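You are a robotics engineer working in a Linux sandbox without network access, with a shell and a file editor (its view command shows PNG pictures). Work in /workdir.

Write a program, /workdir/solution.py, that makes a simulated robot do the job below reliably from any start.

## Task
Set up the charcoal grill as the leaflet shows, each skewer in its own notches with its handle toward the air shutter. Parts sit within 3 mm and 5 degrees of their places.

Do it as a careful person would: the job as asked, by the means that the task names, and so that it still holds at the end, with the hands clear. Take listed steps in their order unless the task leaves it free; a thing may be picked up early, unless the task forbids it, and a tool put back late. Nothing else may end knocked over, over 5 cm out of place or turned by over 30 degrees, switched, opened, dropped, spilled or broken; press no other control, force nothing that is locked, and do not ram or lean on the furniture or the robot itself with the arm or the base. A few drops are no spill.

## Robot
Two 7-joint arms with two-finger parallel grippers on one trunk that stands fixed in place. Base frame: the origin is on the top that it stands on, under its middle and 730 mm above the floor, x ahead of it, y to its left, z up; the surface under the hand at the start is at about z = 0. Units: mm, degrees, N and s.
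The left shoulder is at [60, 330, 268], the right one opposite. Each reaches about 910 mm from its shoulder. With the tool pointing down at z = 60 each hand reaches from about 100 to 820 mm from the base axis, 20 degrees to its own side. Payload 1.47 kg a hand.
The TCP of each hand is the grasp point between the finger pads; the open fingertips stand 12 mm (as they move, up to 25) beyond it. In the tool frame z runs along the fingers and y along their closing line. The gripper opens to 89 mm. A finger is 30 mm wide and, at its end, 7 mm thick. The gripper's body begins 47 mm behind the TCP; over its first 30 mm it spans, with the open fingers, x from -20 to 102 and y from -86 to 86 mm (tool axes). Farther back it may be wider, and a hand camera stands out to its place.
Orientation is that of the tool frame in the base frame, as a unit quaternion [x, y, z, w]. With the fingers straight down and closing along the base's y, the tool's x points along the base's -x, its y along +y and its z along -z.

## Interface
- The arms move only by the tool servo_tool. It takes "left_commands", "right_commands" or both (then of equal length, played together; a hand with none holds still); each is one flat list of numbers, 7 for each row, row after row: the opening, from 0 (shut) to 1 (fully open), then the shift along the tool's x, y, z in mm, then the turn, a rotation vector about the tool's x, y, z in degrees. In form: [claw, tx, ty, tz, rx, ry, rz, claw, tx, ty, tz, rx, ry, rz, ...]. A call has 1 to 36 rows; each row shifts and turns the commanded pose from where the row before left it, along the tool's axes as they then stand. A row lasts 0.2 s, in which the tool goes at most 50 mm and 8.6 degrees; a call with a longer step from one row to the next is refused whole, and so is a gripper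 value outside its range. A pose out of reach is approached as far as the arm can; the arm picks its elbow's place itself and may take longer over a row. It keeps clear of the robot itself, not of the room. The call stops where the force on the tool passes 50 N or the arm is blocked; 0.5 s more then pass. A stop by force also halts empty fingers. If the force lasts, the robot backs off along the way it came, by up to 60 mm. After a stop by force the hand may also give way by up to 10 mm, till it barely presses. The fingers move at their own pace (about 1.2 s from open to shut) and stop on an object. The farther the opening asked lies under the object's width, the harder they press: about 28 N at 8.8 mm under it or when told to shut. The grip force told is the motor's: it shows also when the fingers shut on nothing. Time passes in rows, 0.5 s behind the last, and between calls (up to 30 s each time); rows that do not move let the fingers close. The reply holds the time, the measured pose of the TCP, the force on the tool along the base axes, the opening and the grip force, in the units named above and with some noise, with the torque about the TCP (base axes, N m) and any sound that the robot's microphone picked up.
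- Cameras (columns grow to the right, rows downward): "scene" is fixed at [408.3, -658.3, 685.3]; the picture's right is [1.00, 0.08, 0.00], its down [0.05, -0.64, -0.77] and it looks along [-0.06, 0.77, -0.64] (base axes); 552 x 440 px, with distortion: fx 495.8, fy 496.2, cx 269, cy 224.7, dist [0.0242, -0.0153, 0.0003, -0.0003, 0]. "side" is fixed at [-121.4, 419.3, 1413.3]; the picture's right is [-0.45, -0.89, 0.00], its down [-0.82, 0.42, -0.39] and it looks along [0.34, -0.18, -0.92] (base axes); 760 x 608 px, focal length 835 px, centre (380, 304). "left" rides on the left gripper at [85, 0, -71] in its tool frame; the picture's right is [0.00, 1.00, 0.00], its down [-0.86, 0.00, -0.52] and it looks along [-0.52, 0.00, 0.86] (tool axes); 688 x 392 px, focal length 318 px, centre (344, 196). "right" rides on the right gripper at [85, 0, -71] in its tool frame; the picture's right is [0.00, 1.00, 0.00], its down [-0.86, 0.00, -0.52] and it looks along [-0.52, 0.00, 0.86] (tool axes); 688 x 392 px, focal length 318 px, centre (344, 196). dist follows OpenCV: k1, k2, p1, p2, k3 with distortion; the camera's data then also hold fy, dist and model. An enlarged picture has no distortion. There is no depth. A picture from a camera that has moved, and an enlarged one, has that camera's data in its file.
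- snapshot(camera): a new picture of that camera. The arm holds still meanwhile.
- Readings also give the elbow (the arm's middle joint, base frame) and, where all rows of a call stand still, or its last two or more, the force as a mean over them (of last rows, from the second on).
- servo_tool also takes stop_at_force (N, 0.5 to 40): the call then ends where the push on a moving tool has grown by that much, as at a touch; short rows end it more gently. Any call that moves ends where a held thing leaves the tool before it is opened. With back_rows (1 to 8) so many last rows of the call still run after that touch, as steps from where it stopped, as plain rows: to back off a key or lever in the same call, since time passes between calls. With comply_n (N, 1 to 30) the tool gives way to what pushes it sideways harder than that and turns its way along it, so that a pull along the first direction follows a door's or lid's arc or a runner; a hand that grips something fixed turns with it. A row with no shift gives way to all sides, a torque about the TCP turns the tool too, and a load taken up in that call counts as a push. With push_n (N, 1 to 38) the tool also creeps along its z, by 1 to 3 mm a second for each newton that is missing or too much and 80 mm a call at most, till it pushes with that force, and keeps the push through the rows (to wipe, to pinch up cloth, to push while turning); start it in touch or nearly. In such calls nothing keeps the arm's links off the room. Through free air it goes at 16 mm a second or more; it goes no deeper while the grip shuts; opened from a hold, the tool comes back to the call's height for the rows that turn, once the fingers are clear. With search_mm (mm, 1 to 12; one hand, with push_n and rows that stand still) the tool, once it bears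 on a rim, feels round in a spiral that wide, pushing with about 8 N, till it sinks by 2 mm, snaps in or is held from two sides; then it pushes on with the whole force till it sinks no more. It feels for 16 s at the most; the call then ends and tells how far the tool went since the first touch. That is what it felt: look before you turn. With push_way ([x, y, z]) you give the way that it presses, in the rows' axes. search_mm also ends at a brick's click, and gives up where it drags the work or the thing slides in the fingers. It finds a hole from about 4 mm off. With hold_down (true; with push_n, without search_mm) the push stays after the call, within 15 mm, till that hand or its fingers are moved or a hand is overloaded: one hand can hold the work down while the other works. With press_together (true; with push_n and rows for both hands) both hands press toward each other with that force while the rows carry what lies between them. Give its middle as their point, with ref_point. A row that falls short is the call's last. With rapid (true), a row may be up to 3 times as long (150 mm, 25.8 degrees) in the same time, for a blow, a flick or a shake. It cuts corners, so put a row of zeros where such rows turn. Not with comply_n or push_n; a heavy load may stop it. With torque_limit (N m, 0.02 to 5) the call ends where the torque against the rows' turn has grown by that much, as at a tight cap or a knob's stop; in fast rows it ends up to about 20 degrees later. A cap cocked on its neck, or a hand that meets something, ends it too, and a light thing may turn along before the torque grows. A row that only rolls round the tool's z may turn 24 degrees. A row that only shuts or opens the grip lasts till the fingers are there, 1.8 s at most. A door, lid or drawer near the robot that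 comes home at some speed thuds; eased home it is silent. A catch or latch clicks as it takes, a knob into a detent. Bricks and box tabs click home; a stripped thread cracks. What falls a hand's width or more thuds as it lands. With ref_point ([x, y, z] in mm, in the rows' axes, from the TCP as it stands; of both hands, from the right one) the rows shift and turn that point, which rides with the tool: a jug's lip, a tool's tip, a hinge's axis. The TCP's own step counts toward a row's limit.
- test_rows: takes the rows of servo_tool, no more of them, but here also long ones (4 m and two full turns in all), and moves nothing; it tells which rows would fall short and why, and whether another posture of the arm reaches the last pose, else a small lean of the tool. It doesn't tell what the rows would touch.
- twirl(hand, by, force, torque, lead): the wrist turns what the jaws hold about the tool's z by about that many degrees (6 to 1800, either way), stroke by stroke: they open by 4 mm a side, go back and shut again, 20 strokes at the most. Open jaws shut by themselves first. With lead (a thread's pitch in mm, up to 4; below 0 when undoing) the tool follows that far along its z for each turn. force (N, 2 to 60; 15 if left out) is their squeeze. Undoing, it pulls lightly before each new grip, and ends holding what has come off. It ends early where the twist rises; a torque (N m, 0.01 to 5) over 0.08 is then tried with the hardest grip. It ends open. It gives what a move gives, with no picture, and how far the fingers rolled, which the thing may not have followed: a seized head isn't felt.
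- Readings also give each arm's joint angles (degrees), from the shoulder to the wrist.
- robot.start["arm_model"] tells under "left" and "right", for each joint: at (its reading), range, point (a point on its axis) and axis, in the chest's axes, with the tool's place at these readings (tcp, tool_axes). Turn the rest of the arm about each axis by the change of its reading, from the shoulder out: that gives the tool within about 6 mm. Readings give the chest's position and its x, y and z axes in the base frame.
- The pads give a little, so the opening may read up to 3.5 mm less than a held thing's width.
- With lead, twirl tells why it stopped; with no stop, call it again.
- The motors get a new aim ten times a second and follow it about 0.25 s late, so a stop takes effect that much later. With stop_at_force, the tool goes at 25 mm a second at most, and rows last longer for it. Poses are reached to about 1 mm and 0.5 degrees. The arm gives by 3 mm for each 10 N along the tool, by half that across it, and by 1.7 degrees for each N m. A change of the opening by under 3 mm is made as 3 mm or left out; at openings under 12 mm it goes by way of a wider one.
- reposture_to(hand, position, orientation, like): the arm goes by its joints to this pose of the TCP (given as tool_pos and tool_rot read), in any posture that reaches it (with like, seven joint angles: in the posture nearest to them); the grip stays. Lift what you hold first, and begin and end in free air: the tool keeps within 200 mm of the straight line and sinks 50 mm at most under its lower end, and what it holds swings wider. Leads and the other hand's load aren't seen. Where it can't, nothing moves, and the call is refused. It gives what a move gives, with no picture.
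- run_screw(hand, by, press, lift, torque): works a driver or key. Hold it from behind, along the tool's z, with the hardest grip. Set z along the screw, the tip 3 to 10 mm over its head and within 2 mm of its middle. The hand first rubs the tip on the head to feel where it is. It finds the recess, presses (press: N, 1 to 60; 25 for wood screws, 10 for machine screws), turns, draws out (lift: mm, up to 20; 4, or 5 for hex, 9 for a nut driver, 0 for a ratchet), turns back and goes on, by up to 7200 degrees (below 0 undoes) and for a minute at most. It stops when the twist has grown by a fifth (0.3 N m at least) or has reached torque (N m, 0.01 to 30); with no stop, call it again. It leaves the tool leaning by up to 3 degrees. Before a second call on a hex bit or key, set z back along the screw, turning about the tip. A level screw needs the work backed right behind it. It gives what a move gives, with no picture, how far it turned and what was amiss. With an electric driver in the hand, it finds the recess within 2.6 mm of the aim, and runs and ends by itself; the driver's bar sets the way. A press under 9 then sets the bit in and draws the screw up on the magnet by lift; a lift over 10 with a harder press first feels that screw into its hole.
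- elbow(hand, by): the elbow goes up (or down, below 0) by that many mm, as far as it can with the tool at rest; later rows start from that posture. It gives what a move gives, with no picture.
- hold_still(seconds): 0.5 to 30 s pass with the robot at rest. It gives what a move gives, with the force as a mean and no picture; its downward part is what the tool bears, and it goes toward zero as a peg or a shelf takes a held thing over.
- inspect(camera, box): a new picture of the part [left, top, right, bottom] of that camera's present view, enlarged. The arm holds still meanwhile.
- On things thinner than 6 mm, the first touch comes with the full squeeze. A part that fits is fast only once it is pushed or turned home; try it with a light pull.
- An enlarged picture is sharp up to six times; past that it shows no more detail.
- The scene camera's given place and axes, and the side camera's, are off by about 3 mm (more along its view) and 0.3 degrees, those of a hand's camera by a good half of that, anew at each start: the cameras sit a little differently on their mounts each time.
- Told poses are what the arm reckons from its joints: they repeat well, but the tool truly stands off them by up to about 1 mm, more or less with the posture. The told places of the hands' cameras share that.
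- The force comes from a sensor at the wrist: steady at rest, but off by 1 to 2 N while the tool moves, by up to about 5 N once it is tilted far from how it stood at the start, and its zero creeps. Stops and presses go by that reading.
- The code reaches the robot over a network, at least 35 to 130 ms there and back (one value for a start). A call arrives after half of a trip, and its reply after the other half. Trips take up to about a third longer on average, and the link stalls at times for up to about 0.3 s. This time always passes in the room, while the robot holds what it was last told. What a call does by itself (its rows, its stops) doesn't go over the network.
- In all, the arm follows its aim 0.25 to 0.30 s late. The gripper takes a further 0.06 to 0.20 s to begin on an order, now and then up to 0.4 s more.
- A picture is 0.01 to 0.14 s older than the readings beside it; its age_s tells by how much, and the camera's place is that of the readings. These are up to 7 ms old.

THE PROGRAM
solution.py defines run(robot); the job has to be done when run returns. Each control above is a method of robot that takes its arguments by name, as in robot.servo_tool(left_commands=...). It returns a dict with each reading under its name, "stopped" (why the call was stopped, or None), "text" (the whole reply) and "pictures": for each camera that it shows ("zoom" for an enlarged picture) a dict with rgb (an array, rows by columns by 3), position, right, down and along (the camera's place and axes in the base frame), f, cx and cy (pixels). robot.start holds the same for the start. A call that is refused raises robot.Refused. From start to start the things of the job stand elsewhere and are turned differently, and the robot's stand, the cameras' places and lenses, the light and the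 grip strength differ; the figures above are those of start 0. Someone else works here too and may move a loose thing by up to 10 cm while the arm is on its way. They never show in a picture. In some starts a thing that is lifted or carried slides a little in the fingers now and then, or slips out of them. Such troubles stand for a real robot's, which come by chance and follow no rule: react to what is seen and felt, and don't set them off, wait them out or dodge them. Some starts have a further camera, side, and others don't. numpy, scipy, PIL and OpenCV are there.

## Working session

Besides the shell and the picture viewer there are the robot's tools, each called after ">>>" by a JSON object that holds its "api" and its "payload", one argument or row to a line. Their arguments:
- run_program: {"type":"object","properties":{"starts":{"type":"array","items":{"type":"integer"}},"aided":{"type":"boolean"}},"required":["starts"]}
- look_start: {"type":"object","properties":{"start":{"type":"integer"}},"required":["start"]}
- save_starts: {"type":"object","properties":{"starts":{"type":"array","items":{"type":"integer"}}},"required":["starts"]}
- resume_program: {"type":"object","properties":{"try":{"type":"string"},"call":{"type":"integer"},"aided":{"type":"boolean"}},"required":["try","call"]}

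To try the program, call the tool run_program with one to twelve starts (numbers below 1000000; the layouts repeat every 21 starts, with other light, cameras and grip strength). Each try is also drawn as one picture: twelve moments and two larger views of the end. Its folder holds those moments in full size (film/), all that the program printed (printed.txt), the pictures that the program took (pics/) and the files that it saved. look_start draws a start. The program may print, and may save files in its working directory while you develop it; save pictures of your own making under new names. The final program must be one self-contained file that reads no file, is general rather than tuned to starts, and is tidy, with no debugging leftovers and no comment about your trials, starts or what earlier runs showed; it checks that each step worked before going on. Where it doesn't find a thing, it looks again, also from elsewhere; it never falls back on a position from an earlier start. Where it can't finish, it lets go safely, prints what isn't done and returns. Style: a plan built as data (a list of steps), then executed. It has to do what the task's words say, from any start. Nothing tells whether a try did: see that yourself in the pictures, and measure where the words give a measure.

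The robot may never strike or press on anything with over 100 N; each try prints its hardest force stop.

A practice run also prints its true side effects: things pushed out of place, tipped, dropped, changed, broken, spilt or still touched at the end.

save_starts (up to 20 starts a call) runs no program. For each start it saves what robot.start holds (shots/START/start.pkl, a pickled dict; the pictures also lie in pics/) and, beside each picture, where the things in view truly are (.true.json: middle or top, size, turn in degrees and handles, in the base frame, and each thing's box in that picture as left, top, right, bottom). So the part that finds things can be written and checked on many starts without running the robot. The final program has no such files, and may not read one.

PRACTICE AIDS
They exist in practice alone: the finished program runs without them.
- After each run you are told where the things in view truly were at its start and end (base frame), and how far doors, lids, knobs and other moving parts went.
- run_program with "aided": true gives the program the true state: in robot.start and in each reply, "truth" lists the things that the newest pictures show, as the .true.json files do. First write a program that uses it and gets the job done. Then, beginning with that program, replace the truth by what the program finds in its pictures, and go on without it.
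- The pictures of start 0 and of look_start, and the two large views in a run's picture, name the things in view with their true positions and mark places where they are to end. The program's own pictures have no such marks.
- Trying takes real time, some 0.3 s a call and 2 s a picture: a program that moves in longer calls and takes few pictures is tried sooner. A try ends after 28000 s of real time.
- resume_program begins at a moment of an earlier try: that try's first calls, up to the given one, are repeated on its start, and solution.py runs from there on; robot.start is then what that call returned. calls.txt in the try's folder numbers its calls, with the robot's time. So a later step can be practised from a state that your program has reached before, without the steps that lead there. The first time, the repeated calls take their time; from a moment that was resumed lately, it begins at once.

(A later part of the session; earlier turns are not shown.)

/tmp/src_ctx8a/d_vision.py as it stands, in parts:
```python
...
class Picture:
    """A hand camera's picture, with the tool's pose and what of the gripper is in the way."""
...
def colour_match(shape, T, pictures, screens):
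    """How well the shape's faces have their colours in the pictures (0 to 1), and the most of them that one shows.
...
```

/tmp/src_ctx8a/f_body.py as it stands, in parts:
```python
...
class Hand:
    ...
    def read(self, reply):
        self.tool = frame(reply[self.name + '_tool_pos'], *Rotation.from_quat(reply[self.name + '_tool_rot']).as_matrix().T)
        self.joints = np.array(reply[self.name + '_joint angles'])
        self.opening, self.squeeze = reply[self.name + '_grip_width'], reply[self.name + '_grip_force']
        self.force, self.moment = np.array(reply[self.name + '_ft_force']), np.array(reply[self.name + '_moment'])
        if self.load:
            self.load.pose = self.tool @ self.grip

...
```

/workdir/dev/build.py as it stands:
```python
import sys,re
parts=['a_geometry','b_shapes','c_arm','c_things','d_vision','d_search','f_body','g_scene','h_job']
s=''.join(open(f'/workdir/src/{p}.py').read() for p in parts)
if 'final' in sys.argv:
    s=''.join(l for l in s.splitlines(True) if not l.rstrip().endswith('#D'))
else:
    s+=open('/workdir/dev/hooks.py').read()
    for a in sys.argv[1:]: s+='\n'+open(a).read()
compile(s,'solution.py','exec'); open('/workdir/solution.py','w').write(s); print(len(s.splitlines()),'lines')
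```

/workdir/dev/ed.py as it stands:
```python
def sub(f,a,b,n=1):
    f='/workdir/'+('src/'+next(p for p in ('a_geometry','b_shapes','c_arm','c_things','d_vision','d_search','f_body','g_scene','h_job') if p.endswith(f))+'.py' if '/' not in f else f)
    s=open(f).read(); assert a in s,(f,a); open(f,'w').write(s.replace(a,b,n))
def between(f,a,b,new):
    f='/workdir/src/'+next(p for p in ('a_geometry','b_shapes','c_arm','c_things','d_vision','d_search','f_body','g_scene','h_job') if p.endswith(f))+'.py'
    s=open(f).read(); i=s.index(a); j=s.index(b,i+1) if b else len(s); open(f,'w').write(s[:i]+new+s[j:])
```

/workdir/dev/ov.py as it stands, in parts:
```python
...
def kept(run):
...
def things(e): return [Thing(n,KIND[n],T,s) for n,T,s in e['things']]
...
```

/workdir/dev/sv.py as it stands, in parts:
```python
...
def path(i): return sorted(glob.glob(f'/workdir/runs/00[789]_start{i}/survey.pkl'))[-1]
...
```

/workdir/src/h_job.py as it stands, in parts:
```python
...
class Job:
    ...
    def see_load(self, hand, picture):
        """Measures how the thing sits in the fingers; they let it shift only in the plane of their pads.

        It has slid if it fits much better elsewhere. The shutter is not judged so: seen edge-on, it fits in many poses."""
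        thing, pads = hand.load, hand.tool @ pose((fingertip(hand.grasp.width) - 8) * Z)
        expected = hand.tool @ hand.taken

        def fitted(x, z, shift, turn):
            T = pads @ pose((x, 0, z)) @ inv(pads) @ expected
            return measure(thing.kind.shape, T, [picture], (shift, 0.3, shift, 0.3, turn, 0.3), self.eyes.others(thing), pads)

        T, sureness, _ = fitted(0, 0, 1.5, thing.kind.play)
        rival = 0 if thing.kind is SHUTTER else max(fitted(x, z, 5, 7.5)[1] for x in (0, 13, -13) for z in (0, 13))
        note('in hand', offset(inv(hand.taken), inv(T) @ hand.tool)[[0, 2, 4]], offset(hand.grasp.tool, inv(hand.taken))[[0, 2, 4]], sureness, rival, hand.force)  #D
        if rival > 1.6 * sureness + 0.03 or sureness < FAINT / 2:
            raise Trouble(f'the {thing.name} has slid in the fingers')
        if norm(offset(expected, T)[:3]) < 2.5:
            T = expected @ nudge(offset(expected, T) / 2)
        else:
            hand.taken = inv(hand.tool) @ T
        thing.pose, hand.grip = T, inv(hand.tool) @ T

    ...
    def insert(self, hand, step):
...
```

View /workdir/v/a.png

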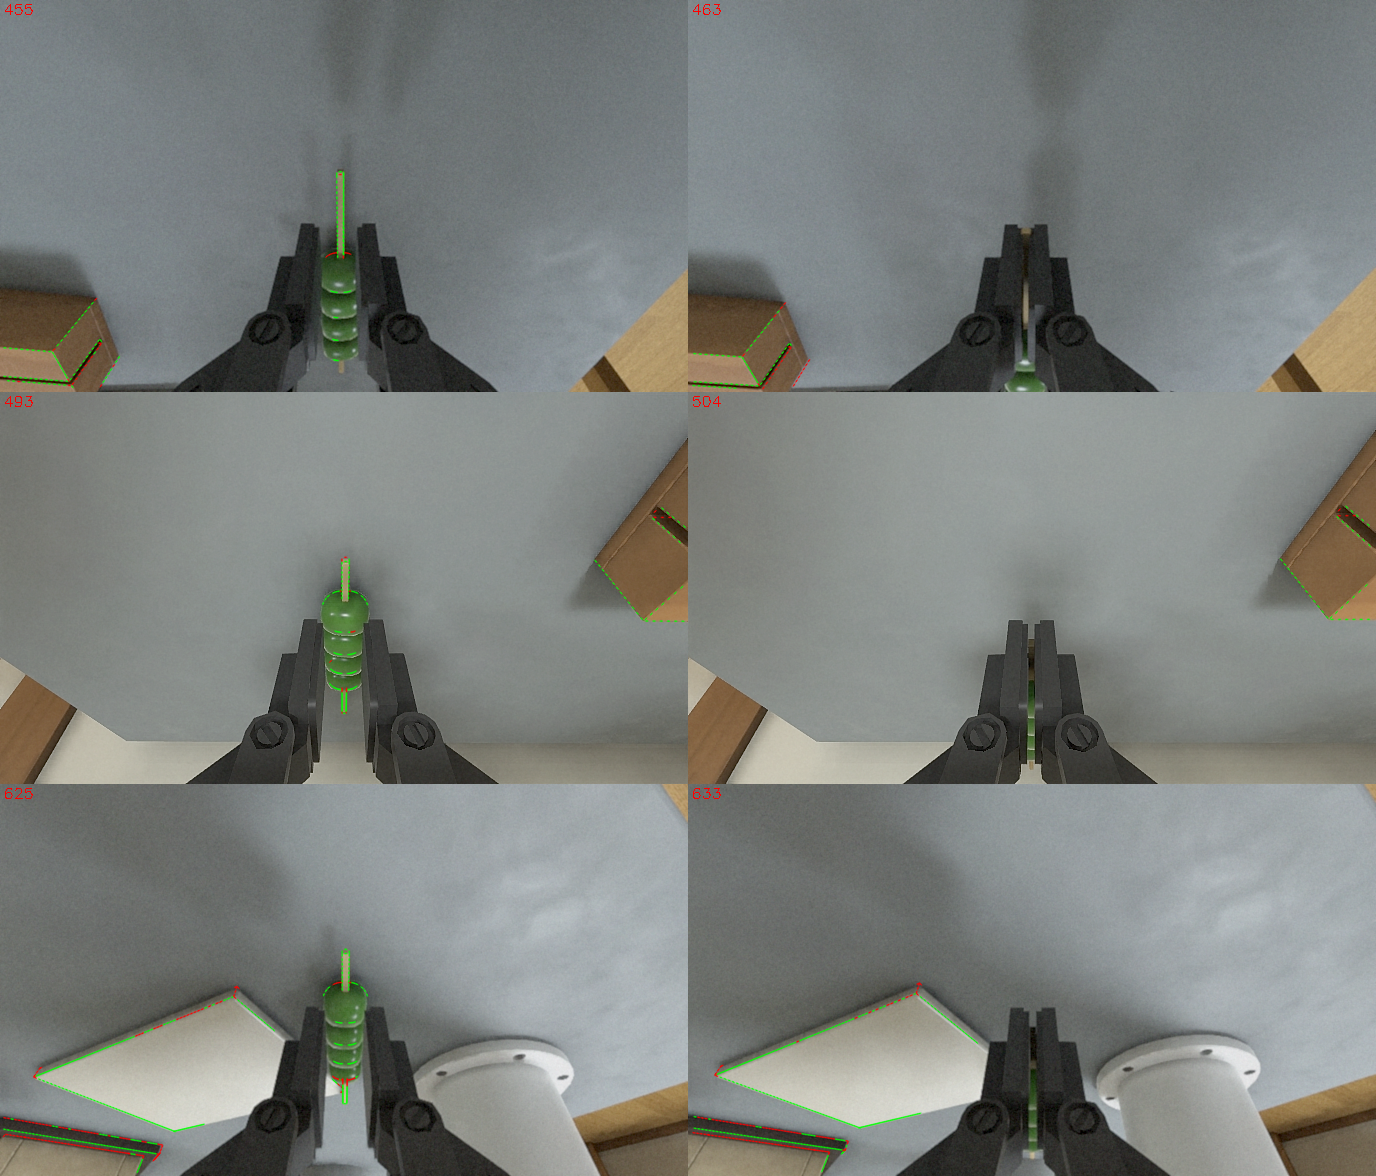

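```bash
cd /workdir; cat > dev/t_share.py <<'E'
from ov import *
import glob,collections
D=collections.defaultdict(list)
for run in sorted(glob.glob('/workdir/runs/05[1567]_start1??')):
    run=run.split('/')[-1]; K=kept(run); L=open(f'/workdir/runs/{run}/log.txt').read().splitlines()
    ih={int(l[1:].split()[0]):float(l.split(']')[3].split()[0]) for l in L if ' in hand ' in l}
    for e in K:
        if e['call'] not in ih or not e['load']: continue
        th=things(e); t=th[e['load']]
        p=Picture(dict(rgb=np.zeros((392,688,3),np.uint8),f=317.7,cx=344,cy=196),e['tool'],e['opening'],e['mount'])
        D[t.name].append((round(colour_match(t.kind.shape,t.pose,[p],[])[1],2),ih[e['call']],run[4:]+':'+str(e['call'])))
for k,v in D.items():
    print(k,len(v),'lowest shares',sorted(v)[:7]); print('    lowest sureness',sorted(v,key=lambda x:x[1])[:7])
E
dev/py dev/t_share.py
```

```text
air shutter 167 lowest shares [(np.float64(0.19), 0.2, 'start136:616'), (np.float64(0.84), 0.3, 'start136:673'), (np.float64(0.95), 0.37, 'start144:90'), (np.float64(0.96), 0.02, 'start136:476'), (np.float64(0.96), 0.16, 'start136:451'), (np.float64(0.96), 0.16, 'start136:519'), (np.float64(0.96), 0.26, 'start117:998')]
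    lowest sureness [(np.float64(0.96), 0.02, 'start136:476'), (np.float64(1.0), 0.06, 'start139:326'), (np.float64(1.0), 0.07, 'start117:153'), (np.float64(1.0), 0.09, 'start117:201'), (np.float64(1.0), 0.09, 'start139:332'), (np.float64(1.0), 0.09, 'start139:335'), (np.float64(1.0), 0.1, 'start141:137')]
grate 110 lowest shares [(np.float64(0.53), 0.35, 'start127:220'), (np.float64(0.54), 0.28, 'start127:192'), (np.float64(0.54), 0.37, 'start127:217'), (np.float64(0.54), 0.4, 'start127:187'), (np.float64(0.8), 0.25, 'start145:229'), (np.float64(0.8), 0.26, 'start145:226'), (np.float64(0.8), 0.3, 'start119:200')]
    lowest sureness [(np.float64(0.81), 0.16, 'start117:403'), (np.float64(0.82), 0.23, 'start108:209'), (np.float64(0.9), 0.23, 'start118:217'), (np.float64(0.9), 0.23, 'start118:225'), (np.float64(0.82), 0.23, 'start121:158'), (np.float64(0.81), 0.23, 'start124:410'), (np.float64(0.83), 0.24, 'start108:201')]
charcoal stick 226 lowest shares [(np.float64(0.78), 0.09, 'start124:464'), (np.float64(0.78), 0.09, 'start157:272'), (np.float64(0.78), 0.1, 'start120:260'), (np.float64(0.78), 0.1, 'start130:189'), (np.float64(0.78), 0.11, 'start109:309'), (np.float64(0.78), 0.11, 'start126:236'), (np.float64(0.78), 0.12, 'start137:266')]
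    lowest sureness [(np.float64(0.81), 0.01, 'start113:260'), (np.float64(0.85), 0.07, 'start115:335'), (np.float64(0.82), 0.07, 'start118:266'), (np.float64(0.87), 0.08, 'start123:249'), (np.float64(0.82), 0.08, 'start136:824'), (np.float64(0.81), 0.08, 'start144:250'), (np.float64(0.82), 0.08, 'start157:222')]
rail 222 lowest shares [(np.float64(0.3), 0.3, 'start117:628'), (np.float64(0.3), 0.31, 'start117:623'), (np.float64(0.3), 0.32, 'start117:631'), (np.float64(0.31), 0.27, 'start134:436'), (np.float64(0.31), 0.29, 'start134:433'), (np.float64(0.31), 0.35, 'start134:428'), (np.float64(0.33), 0.33, 'start132:357')]
    lowest sureness [(np.float64(0.38), 0.1, 'start122:613'), (np.float64(0.37), 0.16, 'start121:358'), (np.float64(0.38), 0.16, 'start122:616'), (np.float64(0.38), 0.16, 'start127:468'), (np.float64(0.39), 0.16, 'start145:431'), (np.float64(0.34), 0.18, 'start138:369'), (np.float64(0.37), 0.19, 'start108:376')]
chicken skewer 113 lowest shares [(np.float64(0.16), 0.13, 'start142:411'), (np.float64(0.17), 0.13, 'start121:405'), (np.float64(0.36), 0.13, 'start116:502'), (np.float64(0.36), 0.13, 'start137:456'), (np.float64(0.36), 0.16, 'start142:454'), (np.float64(0.36), 0.16, 'start143:412'), (np.float64(0.36), 0.17, 'start108:471')]
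    lowest sureness [(np.float64(0.49), 0.07, 'start128:494'), (np.float64(0.49), 0.07, 'start128:499'), (np.float64(0.44), 0.08, 'start119:447'), (np.float64(0.47), 0.08, 'start128:502'), (np.float64(0.47), 0.09, 'start126:489'), (np.float64(0.47), 0.09, 'start126:493'), (np.float64(0.46), 0.1, 'start119:450')]
pepper skewer 116 lowest shares [(0, 0.0, 'start125:526'), (0, 0.0, 'start143:463'), (0, 0.0, 'start143:504'), (0, 0.0, 'start146:633'), (np.float64(0.14), 0.12, 'start143:544'), (np.float64(0.37), 0.26, 'start122:720'), (np.float64(0.38), 0.29, 'start139:737')]
    lowest sureness [(0, 0.0, 'start125:526'), (0, 0.0, 'start143:463'), (0, 0.0, 'start143:504'), (0, 0.0, 'start146:633'), (np.float64(0.5), 0.12, 'start137:536'), (np.float64(0.49), 0.12, 'start137:541'), (np.float64(0.14), 0.12, 'start143:544')]
meatball skewer 105 lowest shares [(np.float64(0.67), 0.21, 'start121:596'), (np.float64(0.67), 0.23, 'start121:599'), (np.float64(0.67), 0.36, 'start121:592'), (np.float64(0.74), 0.18, 'start125:659'), (np.float64(0.74), 0.19, 'start125:672'), (np.float64(0.74), 0.2, 'start116:648'), (np.float64(0.74), 0.2, 'start128:610')]
    lowest sureness [(np.float64(0.88), 0.05, 'start139:809'), (np.float64(0.88), 0.05, 'start139:819'), (np.float64(0.88), 0.06, 'start139:832'), (np.float64(0.88), 0.11, 'start118:597'), (np.float64(0.88), 0.13, 'start110:582'), (np.float64(0.85), 0.13, 'start157:552'), (np.float64(0.85), 0.14, 'start115:754')]
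```

```bash
cd /workdir; python3 - <<'E'
import sys; sys.path.insert(0,'/workdir/dev')
from ed import *
sub('job','''        T, sureness, _ = fitted(0, 0, 1.5, thing.kind.play)
''','''        T, sureness, share = fitted(0, 0, 1.5, thing.kind.play)
        if share < 0.1:
            return
''')
sub('job','''        """Measures how the thing sits in the fingers; they let it shift only in the plane of their pads.''','''        """Measures how the thing sits in the fingers, unless they hide it; they let it shift only in the plane of their pads.''')
E
python3 dev/build.py
```

```text
2144 lines
```

>>> {"api": "run_program", "payload": {
  "starts": [147,148,149,150,151,152,153,154,155,156,158,159]
}}

```text
start 147: the program ran to its end; ended at 1300 s after 729 calls; force stops 0; side effects: none; picture: runs/058_start147/film.png
truly, at the start (base frame, mm): clay table grill middle [277.0, 135.0, 62.0], turned -97.0 degrees; iron fire grate middle [267.0, 525.0, 16.0], turned 117.0 degrees; air shutter middle [613.0, -119.0, 4.0], turned -63.0 degrees; notched rail middle [402.0, 452.0, 20.0], turned -89.0 degrees; charcoal stick middle [558.0, 72.0, 13.0], turned -92.0 degrees; notched rail middle [450.0, 453.0, 20.0], turned -89.0 degrees; charcoal stick middle [467.0, -201.0, 13.0], turned -40.0 degrees; chicken skewer middle [147.0, -68.0, 16.0], turned -98.0 degrees; pepper skewer middle [224.0, -196.0, 21.0], turned 22.0 degrees; meatball skewer middle [458.0, 62.0, 13.0], turned -35.0 degrees; skewer plate middle [249.0, -155.0, 5.0], turned -99.0 degrees; shutter stand middle [445.0, -85.0, 20.0], turned -90.0 degrees; rail holder middle [426.0, 453.0, 9.0], turned -89.0 degrees
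truly, at the end (base frame, mm): clay table grill middle [277.0, 135.0, 62.0], turned -97.0 degrees; iron fire grate middle [282.0, 134.0, 82.0], turned 83.0 degrees; air shutter middle [200.0, 144.0, 60.0], turned -97.0 degrees; notched rail middle [340.0, 127.0, 124.0], turned -97.0 degrees; charcoal stick middle [289.0, 196.0, 84.0], turned 83.0 degrees; notched rail middle [223.0, 141.0, 124.0], turned -97.0 degrees; charcoal stick middle [273.0, 73.0, 84.0], turned -97.0 degrees; chicken skewer middle [275.0, 201.0, 129.0], turned -97.0 degrees; pepper skewer middle [267.0, 136.0, 129.0], turned -97.0 degrees; meatball skewer middle [259.0, 71.0, 129.0], turned -97.0 degrees; shutter stand middle [445.0, -85.0, 20.0], turned -90.0 degrees; skewer plate middle [249.0, -155.0, 5.0], turned -99.0 degrees
air shutter into its guides: the left arm was stopped: stopped in row 2 (left hand): the force on the tool changed by as much as was asked; the commanded pose now lies on the row's line, as far along as the tool got
air shutter into its guides: the air shutter slipped out of the fingers
grate onto the ledges: the fingers missed the grate
The grill is set up.

start 148: the program ran to its end; ended at 1063 s after 604 calls; force stops 0; side effects: none; picture: runs/058_start148/film.png
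truly, at the start (base frame, mm): clay table grill middle [324.0, 239.0, 62.0], turned -97.0 degrees; iron fire grate middle [82.0, 538.0, 16.0], turned 112.0 degrees; air shutter middle [544.0, 183.0, 4.0], turned 26.0 degrees; notched rail middle [342.0, 572.0, 20.0], turned -97.0 degrees; charcoal stick middle [349.0, -217.0, 13.0], turned -86.0 degrees; notched rail middle [390.0, 566.0, 20.0], turned -97.0 degrees; charcoal stick middle [442.0, -72.0, 13.0], turned 157.0 degrees; chicken skewer middle [191.0, -92.0, 21.0], turned -106.0 degrees; pepper skewer middle [187.0, -230.0, 17.0], turned 23.0 degrees; meatball skewer middle [205.0, 1.0, 21.0], turned -116.0 degrees; shutter stand middle [445.0, 15.0, 20.0], turned -90.0 degrees; skewer plate middle [204.0, -95.0, 5.0], turned -106.0 degrees
truly, at the end (base frame, mm): clay table grill middle [324.0, 239.0, 62.0], turned -97.0 degrees; iron fire grate middle [329.0, 238.0, 82.0], turned 83.0 degrees; air shutter middle [246.0, 248.0, 60.0], turned -96.0 degrees; notched rail middle [269.0, 245.0, 124.0], turned -97.0 degrees; charcoal stick middle [320.0, 178.0, 84.0], turned -96.0 degrees; notched rail middle [386.0, 232.0, 124.0], turned -97.0 degrees; charcoal stick middle [335.0, 299.0, 84.0], turned 84.0 degrees; chicken skewer middle [322.0, 304.0, 129.0], turned -97.0 degrees; pepper skewer middle [314.0, 241.0, 129.0], turned -97.0 degrees; meatball skewer middle [306.0, 176.0, 129.0], turned -97.0 degrees; shutter stand middle [445.0, 15.0, 20.0], turned -90.0 degrees; leaflet middle [606.0, 492.0, 133.0], turned -88.0 degrees
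The grill is set up.

start 149: the program ran to its end; ended at 1042 s after 640 calls; force stops 0; side effects: none; picture: runs/058_start149/film.png
truly, at the start (base frame, mm): clay table grill middle [249.0, 237.0, 62.0], turned -77.0 degrees; iron fire grate middle [100.0, 587.0, 16.0], turned -48.0 degrees; air shutter middle [415.0, 130.0, 4.0], turned -174.0 degrees; notched rail middle [322.0, 566.0, 20.0], turned -81.0 degrees; charcoal stick middle [509.0, 122.0, 13.0], turned -62.0 degrees; notched rail middle [463.0, 461.0, 12.0], turned -83.0 degrees; charcoal stick middle [414.0, -90.0, 13.0], turned 72.0 degrees; chicken skewer middle [181.0, -155.0, 21.0], turned -118.0 degrees; pepper skewer middle [634.0, 15.0, 13.0], turned 148.0 degrees; meatball skewer middle [496.0, 217.0, 13.0], turned 92.0 degrees; shutter stand middle [445.0, 15.0, 20.0], turned -90.0 degrees; skewer plate middle [261.0, -76.0, 5.0], turned -98.0 degrees; leaflet middle [620.0, 526.0, 133.0], turned -90.0 degrees; rail holder middle [346.0, 570.0, 9.0], turned -81.0 degrees
truly, at the end (base frame, mm): clay table grill middle [249.0, 237.0, 62.0], turned -77.0 degrees; iron fire grate middle [253.0, 237.0, 82.0], turned -77.0 degrees; air shutter middle [173.0, 219.0, 60.0], turned -77.0 degrees; notched rail middle [196.0, 224.0, 124.0], turned 103.0 degrees; charcoal stick middle [238.0, 297.0, 84.0], turned 103.0 degrees; notched rail middle [310.0, 250.0, 124.0], turned -77.0 degrees; charcoal stick middle [267.0, 178.0, 84.0], turned 103.0 degrees; chicken skewer middle [224.0, 297.0, 129.0], turned -77.0 degrees; pepper skewer middle [240.0, 235.0, 129.0], turned -77.0 degrees; meatball skewer middle [254.0, 172.0, 129.0], turned -77.0 degrees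; shutter stand middle [445.0, 15.0, 20.0], turned -90.0 degrees; skewer plate middle [261.0, -76.0, 5.0], turned -98.0 degrees
The grill is set up.

start 150: the program ran to its end; ended at 935 s after 579 calls; force stops 0; side effects: none; picture: runs/058_start150/film.png
truly, at the start (base frame, mm): clay table grill middle [291.0, 243.0, 62.0], turned -94.0 degrees; iron fire grate middle [117.0, 562.0, 16.0], turned -146.0 degrees; air shutter middle [401.0, -239.0, 4.0], turned 66.0 degrees; notched rail middle [303.0, 610.0, 20.0], turned -93.0 degrees; charcoal stick middle [490.0, -126.0, 13.0], turned -94.0 degrees; notched rail middle [450.0, 591.0, 12.0], turned 72.0 degrees; charcoal stick middle [645.0, -76.0, 13.0], turned -100.0 degrees; chicken skewer middle [462.0, 265.0, 13.0], turned -3.0 degrees; pepper skewer middle [141.0, 53.0, 13.0], turned 161.0 degrees; meatball skewer middle [572.0, 8.0, 13.0], turned -8.0 degrees; skewer plate middle [295.0, -60.0, 5.0], turned -90.0 degrees; shutter stand middle [445.0, 15.0, 20.0], turned -90.0 degrees
truly, at the end (base frame, mm): clay table grill middle [291.0, 243.0, 62.0], turned -94.0 degrees; iron fire grate middle [295.0, 242.0, 82.0], turned 86.0 degrees; air shutter middle [214.0, 248.0, 60.0], turned -94.0 degrees; notched rail middle [354.0, 240.0, 124.0], turned -94.0 degrees; charcoal stick middle [299.0, 305.0, 84.0], turned -93.0 degrees; notched rail middle [237.0, 247.0, 124.0], turned 86.0 degrees; charcoal stick middle [291.0, 182.0, 84.0], turned 86.0 degrees; chicken skewer middle [284.0, 309.0, 129.0], turned -94.0 degrees; pepper skewer middle [280.0, 244.0, 129.0], turned -94.0 degrees; meatball skewer middle [277.0, 179.0, 129.0], turned -94.0 degrees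; shutter stand middle [445.0, 15.0, 20.0], turned -90.0 degrees; leaflet middle [632.0, 394.0, 133.0], turned -84.0 degrees; skewer plate middle [295.0, -60.0, 5.0], turned -90.0 degrees
The grill is set up.

start 151: the program ran to its end; ended at 1167 s after 668 calls; force stops 0; side effects: none; picture: runs/058_start151/film.png
truly, at the start (base frame, mm): clay table grill middle [298.0, 271.0, 62.0], turned -161.0 degrees; iron fire grate middle [138.0, 595.0, 16.0], turned 99.0 degrees; air shutter middle [611.0, 152.0, 4.0], turned -55.0 degrees; notched rail middle [380.0, 582.0, 20.0], turned -83.0 degrees; charcoal stick middle [544.0, 5.0, 13.0], turned 168.0 degrees; notched rail middle [428.0, 588.0, 20.0], turned -83.0 degrees; charcoal stick middle [417.0, -267.0, 13.0], turned -172.0 degrees; chicken skewer middle [296.0, -222.0, 13.0], turned 92.0 degrees; pepper skewer middle [302.0, 102.0, 13.0], turned 97.0 degrees; meatball skewer middle [208.0, -28.0, 21.0], turned -78.0 degrees; shutter stand middle [445.0, 15.0, 20.0], turned -90.0 degrees; skewer plate middle [236.0, -91.0, 5.0], turned -78.0 degrees
truly, at the end (base frame, mm): clay table grill middle [298.0, 271.0, 62.0], turned -161.0 degrees; iron fire grate middle [299.0, 267.0, 82.0], turned 19.0 degrees; air shutter middle [273.0, 345.0, 60.0], turned -161.0 degrees; notched rail middle [318.0, 212.0, 124.0], turned -162.0 degrees; charcoal stick middle [357.0, 286.0, 84.0], turned -162.0 degrees; notched rail middle [280.0, 322.0, 124.0], turned 18.0 degrees; charcoal stick middle [242.0, 247.0, 84.0], turned -161.0 degrees; chicken skewer middle [356.0, 300.0, 129.0], turned 19.0 degrees; pepper skewer middle [295.0, 281.0, 129.0], turned -161.0 degrees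; meatball skewer middle [233.0, 260.0, 129.0], turned -162.0 degrees; rail holder middle [405.0, 585.0, 9.0], turned -83.0 degrees
second charcoal stick onto the grate: the charcoal stick has been moved
front rail into its brackets: the rail does not go in
The grill is set up.

start 152: the program ran to its end; ended at 1156 s after 676 calls; force stops 0; side effects: none; picture: runs/058_start152/film.png
truly, at the start (base frame, mm): clay table grill middle [296.0, 256.0, 62.0], turned -91.0 degrees; iron fire grate middle [158.0, 588.0, 16.0], turned 100.0 degrees; air shutter middle [522.0, 180.0, 4.0], turned 4.0 degrees; notched rail middle [257.0, 643.0, 12.0], turned -84.0 degrees; charcoal stick middle [588.0, 65.0, 13.0], turned -20.0 degrees; notched rail middle [438.0, 279.0, 12.0], turned 92.0 degrees; charcoal stick middle [551.0, -89.0, 13.0], turned -80.0 degrees; chicken skewer middle [356.0, -127.0, 13.0], turned -173.0 degrees; pepper skewer middle [250.0, -177.0, 22.0], turned -142.0 degrees; meatball skewer middle [173.0, 11.0, 24.0], turned 119.0 degrees; shutter stand middle [445.0, 15.0, 20.0], turned -90.0 degrees; skewer plate middle [238.0, -72.0, 5.0], turned -88.0 degrees; leaflet middle [622.0, 529.0, 133.0], turned -82.0 degrees; rail holder middle [375.0, 550.0, 9.0], turned -90.0 degrees
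truly, at the end (base frame, mm): clay table grill middle [296.0, 256.0, 62.0], turned -91.0 degrees; iron fire grate middle [301.0, 257.0, 82.0], turned 89.0 degrees; air shutter middle [218.0, 258.0, 60.0], turned -91.0 degrees; notched rail middle [242.0, 257.0, 124.0], turned -91.0 degrees; charcoal stick middle [300.0, 318.0, 84.0], turned 89.0 degrees; notched rail middle [358.0, 256.0, 124.0], turned 89.0 degrees; charcoal stick middle [300.0, 195.0, 84.0], turned -90.0 degrees; chicken skewer middle [287.0, 321.0, 129.0], turned -91.0 degrees; pepper skewer middle [285.0, 257.0, 129.0], turned -91.0 degrees; meatball skewer middle [284.0, 192.0, 129.0], turned -91.0 degrees; shutter stand middle [445.0, 15.0, 20.0], turned -90.0 degrees; skewer plate middle [238.0, -72.0, 5.0], turned -88.0 degrees
grate onto the ledges: the fingers missed the grate
first charcoal stick onto the grate: the charcoal stick slipped out of the fingers
The grill is set up.

start 153: the program ran to its end; ended at 1141 s after 680 calls; force stops 0; side effects: none; picture: runs/058_start153/film.png
truly, at the start (base frame, mm): clay table grill middle [257.0, 248.0, 62.0], turned -92.0 degrees; iron fire grate middle [107.0, 595.0, 16.0], turned -23.0 degrees; air shutter middle [255.0, -235.0, 4.0], turned 141.0 degrees; notched rail middle [481.0, 357.0, 12.0], turned 80.0 degrees; charcoal stick middle [403.0, 148.0, 13.0], turned -114.0 degrees; notched rail middle [464.0, 644.0, 12.0], turned 83.0 degrees; charcoal stick middle [502.0, -126.0, 13.0], turned 148.0 degrees; chicken skewer middle [397.0, -187.0, 13.0], turned 6.0 degrees; pepper skewer middle [165.0, -80.0, 20.0], turned 100.0 degrees; meatball skewer middle [187.0, 65.0, 13.0], turned -103.0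 degrees; shutter stand middle [445.0, 15.0, 20.0], turned -90.0 degrees; skewer plate middle [249.0, -80.0, 5.0], turned -95.0 degrees
truly, at the end (base frame, mm): clay table grill middle [257.0, 248.0, 62.0], turned -92.0 degrees; iron fire grate middle [261.0, 247.0, 82.0], turned -92.0 degrees; air shutter middle [179.0, 251.0, 60.0], turned -92.0 degrees; notched rail middle [319.0, 245.0, 124.0], turned 88.0 degrees; charcoal stick middle [263.0, 310.0, 84.0], turned -92.0 degrees; notched rail middle [202.0, 250.0, 124.0], turned -92.0 degrees; charcoal stick middle [257.0, 187.0, 84.0], turned -92.0 degrees; chicken skewer middle [251.0, 313.0, 129.0], turned -92.0 degrees; pepper skewer middle [248.0, 248.0, 129.0], turned -92.0 degrees; meatball skewer middle [245.0, 183.0, 129.0], turned 88.0 degrees; skewer plate middle [249.0, -80.0, 5.0], turned -95.0 degrees; shutter stand middle [445.0, 15.0, 20.0], turned -90.0 degrees
chicken skewer into the left notches: the fingers missed the chicken skewer
chicken skewer into the left notches: the chicken skewer is not in its place
The grill is set up.

start 154: the program ran to its end; ended at 1255 s after 733 calls; force stops 0; side effects: none; picture: runs/058_start154/film.png
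truly, at the start (base frame, mm): clay table grill middle [244.0, 192.0, 62.0], turned -99.0 degrees; iron fire grate middle [146.0, 518.0, 16.0], turned 63.0 degrees; air shutter middle [502.0, 17.0, 4.0], turned -158.0 degrees; notched rail middle [334.0, 515.0, 20.0], turned -81.0 degrees; charcoal stick middle [449.0, -132.0, 13.0], turned 28.0 degrees; notched rail middle [382.0, 522.0, 20.0], turned -81.0 degrees; charcoal stick middle [490.0, -54.0, 13.0], turned -164.0 degrees; chicken skewer middle [229.0, -85.0, 21.0], turned -79.0 degrees; pepper skewer middle [191.0, -219.0, 21.0], turned 91.0 degrees; meatball skewer middle [465.0, 162.0, 13.0], turned -74.0 degrees; shutter stand middle [395.0, -35.0, 20.0], turned -90.0 degrees; skewer plate middle [232.0, -158.0, 5.0], turned -93.0 degrees
truly, at the end (base frame, mm): clay table grill middle [244.0, 192.0, 62.0], turned -99.0 degrees; iron fire grate middle [247.0, 192.0, 82.0], turned -99.0 degrees; air shutter middle [167.0, 204.0, 60.0], turned -99.0 degrees; notched rail middle [305.0, 182.0, 124.0], turned -99.0 degrees; charcoal stick middle [238.0, 132.0, 84.0], turned 81.0 degrees; notched rail middle [189.0, 201.0, 124.0], turned -99.0 degrees; charcoal stick middle [257.0, 253.0, 84.0], turned -99.0 degrees; chicken skewer middle [243.0, 257.0, 129.0], turned -99.0 degrees; pepper skewer middle [234.0, 193.0, 129.0], turned -99.0 degrees; meatball skewer middle [223.0, 129.0, 129.0], turned -99.0 degrees; shutter stand middle [395.0, -35.0, 20.0], turned -90.0 degrees; skewer plate middle [232.0, -158.0, 5.0], turned -93.0 degrees
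meatball skewer into the right notches: the meatball skewer is not in its place
The grill is set up.

start 155: the program ran to its end; ended at 1153 s after 662 calls; force stops 0; side effects: none; picture: runs/058_start155/film.png
truly, at the start (base frame, mm): clay table grill middle [268.0, 190.0, 62.0], turned -89.0 degrees; iron fire grate middle [206.0, 577.0, 16.0], turned 37.0 degrees; air shutter middle [570.0, 71.0, 4.0], turned 172.0 degrees; notched rail middle [395.0, 522.0, 20.0], turned -81.0 degrees; charcoal stick middle [557.0, -124.0, 13.0], turned -90.0 degrees; notched rail middle [442.0, 529.0, 20.0], turned -81.0 degrees; charcoal stick middle [484.0, -160.0, 13.0], turned -7.0 degrees; chicken skewer middle [258.0, -115.0, 21.0], turned -88.0 degrees; pepper skewer middle [544.0, -257.0, 13.0], turned -92.0 degrees; meatball skewer middle [241.0, -24.0, 21.0], turned -87.0 degrees; shutter stand middle [445.0, -35.0, 20.0], turned -90.0 degrees; skewer plate middle [259.0, -90.0, 5.0], turned -87.0 degrees
truly, at the end (base frame, mm): clay table grill middle [268.0, 190.0, 62.0], turned -89.0 degrees; iron fire grate middle [273.0, 191.0, 82.0], turned -89.0 degrees; air shutter middle [190.0, 189.0, 60.0], turned -89.0 degrees; notched rail middle [330.0, 192.0, 124.0], turned -89.0 degrees; charcoal stick middle [273.0, 130.0, 84.0], turned 91.0 degrees; notched rail middle [214.0, 190.0, 124.0], turned -89.0 degrees; charcoal stick middle [270.0, 252.0, 84.0], turned 91.0 degrees; chicken skewer middle [257.0, 255.0, 129.0], turned -90.0 degrees; pepper skewer middle [256.0, 191.0, 129.0], turned -89.0 degrees; meatball skewer middle [259.0, 126.0, 129.0], turned -89.0 degrees; shutter stand middle [445.0, -35.0, 20.0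], turned -90.0 degrees; skewer plate middle [259.0, -90.0, 5.0], turned -87.0 degrees; leaflet middle [634.0, 400.0, 133.0], turned -84.0 degrees
grate onto the ledges: the grate has been moved
The grill is set up.

start 156: the program ran to its end; ended at 1132 s after 617 calls; force stops 0; side effects: none; picture: runs/058_start156/film.png
truly, at the start (base frame, mm): clay table grill middle [281.0, 180.0, 62.0], turned -1.0 degrees; iron fire grate middle [210.0, 491.0, 16.0], turned 92.0 degrees; air shutter middle [145.0, 26.0, 4.0], turned 44.0 degrees; notched rail middle [340.0, 423.0, 20.0], turned -79.0 degrees; charcoal stick middle [430.0, -325.0, 13.0], turned -56.0 degrees; notched rail middle [115.0, 541.0, 12.0], turned -90.0 degrees; charcoal stick middle [460.0, 44.0, 13.0], turned 29.0 degrees; chicken skewer middle [288.0, -273.0, 21.0], turned -139.0 degrees; pepper skewer middle [587.0, -40.0, 13.0], turned 78.0 degrees; meatball skewer middle [208.0, -134.0, 21.0], turned -73.0 degrees; leaflet middle [583.0, 304.0, 133.0], turned -91.0 degrees; shutter stand middle [395.0, -85.0, 20.0], turned -90.0 degrees; skewer plate middle [240.0, -194.0, 5.0], turned -73.0 degrees; rail holder middle [363.0, 428.0, 9.0], turned -79.0 degrees
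truly, at the end (base frame, mm): clay table grill middle [311.0, 183.0, 62.0], turned -1.0 degrees; iron fire grate middle [312.0, 185.0, 82.0], turned -1.0 degrees; air shutter middle [310.0, 105.0, 60.0], turned -1.0 degrees; notched rail middle [313.0, 245.0, 124.0], turned 179.0 degrees; charcoal stick middle [372.0, 186.0, 84.0], turned -1.0 degrees; notched rail middle [309.0, 129.0, 124.0], turned 179.0 degrees; charcoal stick middle [250.0, 188.0, 84.0], turned -1.0 degrees; chicken skewer middle [245.0, 174.0, 129.0], turned -1.0 degrees; pepper skewer middle [310.0, 174.0, 129.0], turned -1.0 degrees; meatball skewer middle [375.0, 171.0, 129.0], turned -2.0 degrees; leaflet middle [583.0, 304.0, 133.0], turned -91.0 degrees; rail holder middle [363.0, 428.0, 9.0], turned -79.0 degrees; shutter stand middle [395.0, -85.0, 20.0], turned -90.0 degrees
The grill is set up.

start 158: the program ran to its end; ended at 1103 s after 646 calls; force stops 0; side effects: none; picture: runs/058_start158/film.png
truly, at the start (base frame, mm): clay table grill middle [276.0, 236.0, 62.0], turned 92.0 degrees; iron fire grate middle [121.0, 567.0, 16.0], turned 102.0 degrees; air shutter middle [518.0, 135.0, 4.0], turned 132.0 degrees; notched rail middle [456.0, 472.0, 12.0], turned 87.0 degrees; charcoal stick middle [484.0, -155.0, 13.0], turned -100.0 degrees; notched rail middle [251.0, 569.0, 12.0], turned 83.0 degrees; charcoal stick middle [405.0, -109.0, 13.0], turned 71.0 degrees; chicken skewer middle [262.0, -53.0, 21.0], turned -89.0 degrees; pepper skewer middle [226.0, -187.0, 13.0], turned 90.0 degrees; meatball skewer middle [260.0, 14.0, 21.0], turned -89.0 degrees; shutter stand middle [445.0, 15.0, 20.0], turned -90.0 degrees; skewer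 plate middle [276.0, -53.0, 5.0], turned -89.0 degrees
truly, at the end (base frame, mm): clay table grill middle [276.0, 236.0, 62.0], turned 92.0 degrees; iron fire grate middle [273.0, 236.0, 82.0], turned 92.0 degrees; air shutter middle [354.0, 240.0, 60.0], turned 92.0 degrees; notched rail middle [214.0, 235.0, 124.0], turned -88.0 degrees; charcoal stick middle [270.0, 297.0, 84.0], turned 92.0 degrees; notched rail middle [331.0, 239.0, 124.0], turned 92.0 degrees; charcoal stick middle [275.0, 175.0, 84.0], turned 92.0 degrees; chicken skewer middle [290.0, 172.0, 129.0], turned 92.0 degrees; pepper skewer middle [286.0, 237.0, 129.0], turned -88.0 degrees; meatball skewer middle [285.0, 302.0, 129.0], turned 92.0 degrees; shutter stand middle [445.0, 15.0, 20.0], turned -90.0 degrees; skewer plate middle [276.0, -53.0, 5.0], turned -89.0 degrees; rail holder middle [375.0, 550.0, 9.0], turned -90.0 degrees
The grill is set up.

start 159: the program ran to its end; ended at 1135 s after 662 calls; force stops 0; side effects: none; picture: runs/058_start159/film.png
truly, at the start (base frame, mm): clay table grill middle [253.0, 187.0, 62.0], turned 178.0 degrees; iron fire grate middle [238.0, 508.0, 16.0], turned 79.0 degrees; air shutter middle [398.0, 24.0, 4.0], turned 85.0 degrees; notched rail middle [453.0, 380.0, 12.0], turned -96.0 degrees; charcoal stick middle [418.0, -277.0, 13.0], turned -116.0 degrees; notched rail middle [399.0, 450.0, 20.0], turned -90.0 degrees; charcoal stick middle [644.0, -204.0, 13.0], turned 147.0 degrees; chicken skewer middle [216.0, -174.0, 21.0], turned -76.0 degrees; pepper skewer middle [229.0, -258.0, 21.0], turned 72.0 degrees; meatball skewer middle [150.0, -92.0, 21.0], turned -105.0 degrees; leaflet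 middle [620.0, 276.0, 133.0], turned -94.0 degrees; shutter stand middle [406.0, -65.0, 20.0], turned -67.0 degrees; skewer plate middle [230.0, -171.0, 5.0], turned -76.0 degrees
truly, at the end (base frame, mm): clay table grill middle [253.0, 187.0, 62.0], turned 178.0 degrees; iron fire grate middle [253.0, 183.0, 82.0], turned -2.0 degrees; air shutter middle [256.0, 265.0, 60.0], turned 178.0 degrees; notched rail middle [251.0, 125.0, 124.0], turned 178.0 degrees; charcoal stick middle [315.0, 181.0, 84.0], turned -2.0 degrees; notched rail middle [255.0, 242.0, 124.0], turned -2.0 degrees; charcoal stick middle [192.0, 185.0, 84.0], turned 178.0 degrees; chicken skewer middle [319.0, 194.0, 129.0], turned 178.0 degrees; pepper skewer middle [253.0, 197.0, 129.0], turned 178.0 degrees; meatball skewer middle [188.0, 200.0, 129.0], turned 178.0 degrees; rail holder middle [375.0, 450.0, 9.0], turned -90.0 degrees; shutter stand middle [406.0, -65.0, 20.0], turned -67.0 degrees
first charcoal stick onto the grate: the charcoal stick slipped out of the fingers
second charcoal stick onto the grate: the charcoal stick slipped out of the fingers
The grill is set up.
```

```bash
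cd /workdir && cat > /tmp/l058.txt <<'E'
147 277 135 -97 282 134 83 200 144 -97 340 127 -97 289 196 83 223 141 -97 273 73 -97 275 201 -97 267 136 -97 259 71 -97
148 324 239 -97 329 238 83 246 248 -96 269 245 -97 320 178 -96 386 232 -97 335 299 84 322 304 -97 314 241 -97 306 176 -97
149 249 237 -77 253 237 -77 173 219 -77 196 224 103 238 297 103 310 250 -77 267 178 103 224 297 -77 240 235 -77 254 172 -77
150 291 243 -94 295 242 86 214 248 -94 354 240 -94 299 305 -93 237 247 86 291 182 86 284 309 -94 280 244 -94 277 179 -94
151 298 271 -161 299 267 19 273 345 -161 318 212 -162 357 286 -162 280 322 18 242 247 -161 356 300 19 295 281 -161 233 260 -162
152 296 256 -91 301 257 89 218 258 -91 242 257 -91 300 318 89 358 256 89 300 195 -90 287 321 -91 285 257 -91 284 192 -91
153 257 248 -92 261 247 -92 179 251 -92 319 245 88 263 310 -92 202 250 -92 257 187 -92 251 313 -92 248 248 -92 245 183 88
154 244 192 -99 247 192 -99 167 204 -99 305 182 -99 238 132 81 189 201 -99 257 253 -99 243 257 -99 234 193 -99 223 129 -99
155 268 190 -89 273 191 -89 190 189 -89 330 192 -89 273 130 91 214 190 -89 270 252 91 257 255 -90 256 191 -89 259 126 -89
156 311 183 -1 312 185 -1 310 105 -1 313 245 179 372 186 -1 309 129 179 250 188 -1 245 174 -1 310 174 -1 375 171 -2
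158 276 236 92 273 236 92 354 240 92 214 235 -88 270 297 92 331 239 92 275 175 92 290 172 92 286 237 -88 285 302 92
159 253 187 178 253 183 -2 256 265 178 251 125 178 315 181 -2 255 242 -2 192 185 178 319 194 178 253 197 178 188 200 178
E
cat /tmp/l058.txt >> dev/ends.txt; python3 dev/chk.py < /tmp/l058.txt; cat dev/chk.py; wc -l src/*
```

```text
147 worst 1.2 0 (0.4,1.1) (0.5,-0.3) (0.3,1.0) (-0.8,0.5) (0.6,0.2) (0.8,-0.4) (-0.3,-0.0) (0.2,-0.0) (0.7,-0.1)
148 worst 1.4 1 (0.4,1.1) (0.6,-1.3) (0.7,-0.8) (-0.2,-0.5) (-0.6,-0.1) (0.3,-0.4) (0.7,0.1) (-0.8,-0.2) (-0.3,-0.2)
149 worst 1.3 0 (0.9,-0.1) (0.4,-0.9) (0.7,-0.1) (0.3,-1.2) (1.1,-0.1) (0.3,0.3) (0.9,-0.9) (-0.1,0.8) (-0.5,0.3)
150 worst 1.6 1 (0.7,0.1) (0.4,0.1) (-1.4,0.6) (-1.2,-0.3) (-0.2,0.4) (-0.3,0.3) (-0.4,-1.6) (-0.2,-1.0) (-0.2,0.5)
151 worst 1.6 1 (0.4,0.1) (-0.5,-0.9) (0.3,-0.2) (0.5,1.0) (0.4,0.4) (-0.4,0.5) (0.7,1.5) (-0.4,-0.4) (0.0,-0.8)
152 worst 1.5 1 (-1.1,1.0) (-0.6,-0.8) (-0.1,0.5) (-0.9,-1.1) (-1.1,-0.5) (-0.3,1.1) (0.2,-0.1) (-0.8,-1.0) (-0.8,-0.9)
153 worst 1.9 0 (0.9,0.0) (-0.3,-0.8) (0.8,-0.4) (-1.0,-0.2) (-0.1,-0.5) (-0.2,-1.9) (0.2,1.7) (0.3,1.0) (0.4,0.3)
154 worst 1.5 0 (-0.5,-1.0) (0.2,-0.7) (0.3,-0.7) (-1.0,-0.5) (-0.3,-1.2) (-1.1,-0.7) (1.0,-1.2) (0.6,-0.0) (0.5,-0.9)
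155 worst 2.3 1 (-0.9,1.0) (-0.4,-0.8) (-0.9,-0.5) (-1.1,-0.0) (-0.9,0.5) (-0.8,-0.9) (-0.2,0.1) (-1.2,-2.0) (-1.2,-0.1)
156 worst 2.2 1 (1.0,-2.0) (0.4,-0.8) (0.9,-0.5) (-0.3,0.1) (-1.1,0.5) (0.1,-0.1) (-0.8,-0.2) (-0.8,1.0) (-0.8,-0.9)
158 worst 1.8 0 (0.1,-1.0) (1.3,-0.8) (1.2,-0.5) (-0.0,-0.1) (1.1,-0.6) (0.3,-0.9) (0.6,-1.8) (0.7,-0.0) (0.6,-1.3)
159 worst 1.0 0 (-0.1,-0.0) (-0.3,-0.8) (-0.2,-0.5) (-1.0,-0.2) (-0.1,-0.5) (-0.3,0.1) (-0.7,0.7) (0.3,0.0) (0.4,-0.7)
"""stdin lines: start gx gy gyaw  then x y yaw of grate shutter rail coal rail coal chicken pepper meatball"""
import sys,numpy as np
P=[[(0,4)],[(0,-77.25)],[(0,62.5),(0,-54.5)],[(61.2,4),(-61.2,4)],[(0,62.5),(0,-54.5)],[(61.2,4),(-61.2,4)],[(-65,-10)],[(0,-10)],[(65,-10)]]
for l in sys.stdin:
    v=np.array(l.split(),float); g=v[1:3]; a=np.radians(v[3]); R=np.array([[np.cos(a),np.sin(a)],[-np.sin(a),np.cos(a)]]); out=[]
    for p,(x,y,yaw) in zip(P,v[4:].reshape(-1,3)):
        q=R@((x,y)-g); e=min(q-np.array(p),key=np.linalg.norm); out.append((np.linalg.norm(e).round(1),int((yaw-v[3]+45)%90-45),e))
    print(int(v[0]),'worst',max(o[0] for o in out),max(abs(o[1]) for o in out),*[f"({o[2][0]:.1f},{o[2][1]:.1f})" for o in out])
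   122 src/a_geometry.py
   117 src/b_shapes.py
   121 src/c_arm.py
   231 src/c_things.py
   299 src/d_search.py
   213 src/d_vision.py
   246 src/f_body.py
   199 src/g_scene.py
   569 src/h_job.py
  2117 total
```

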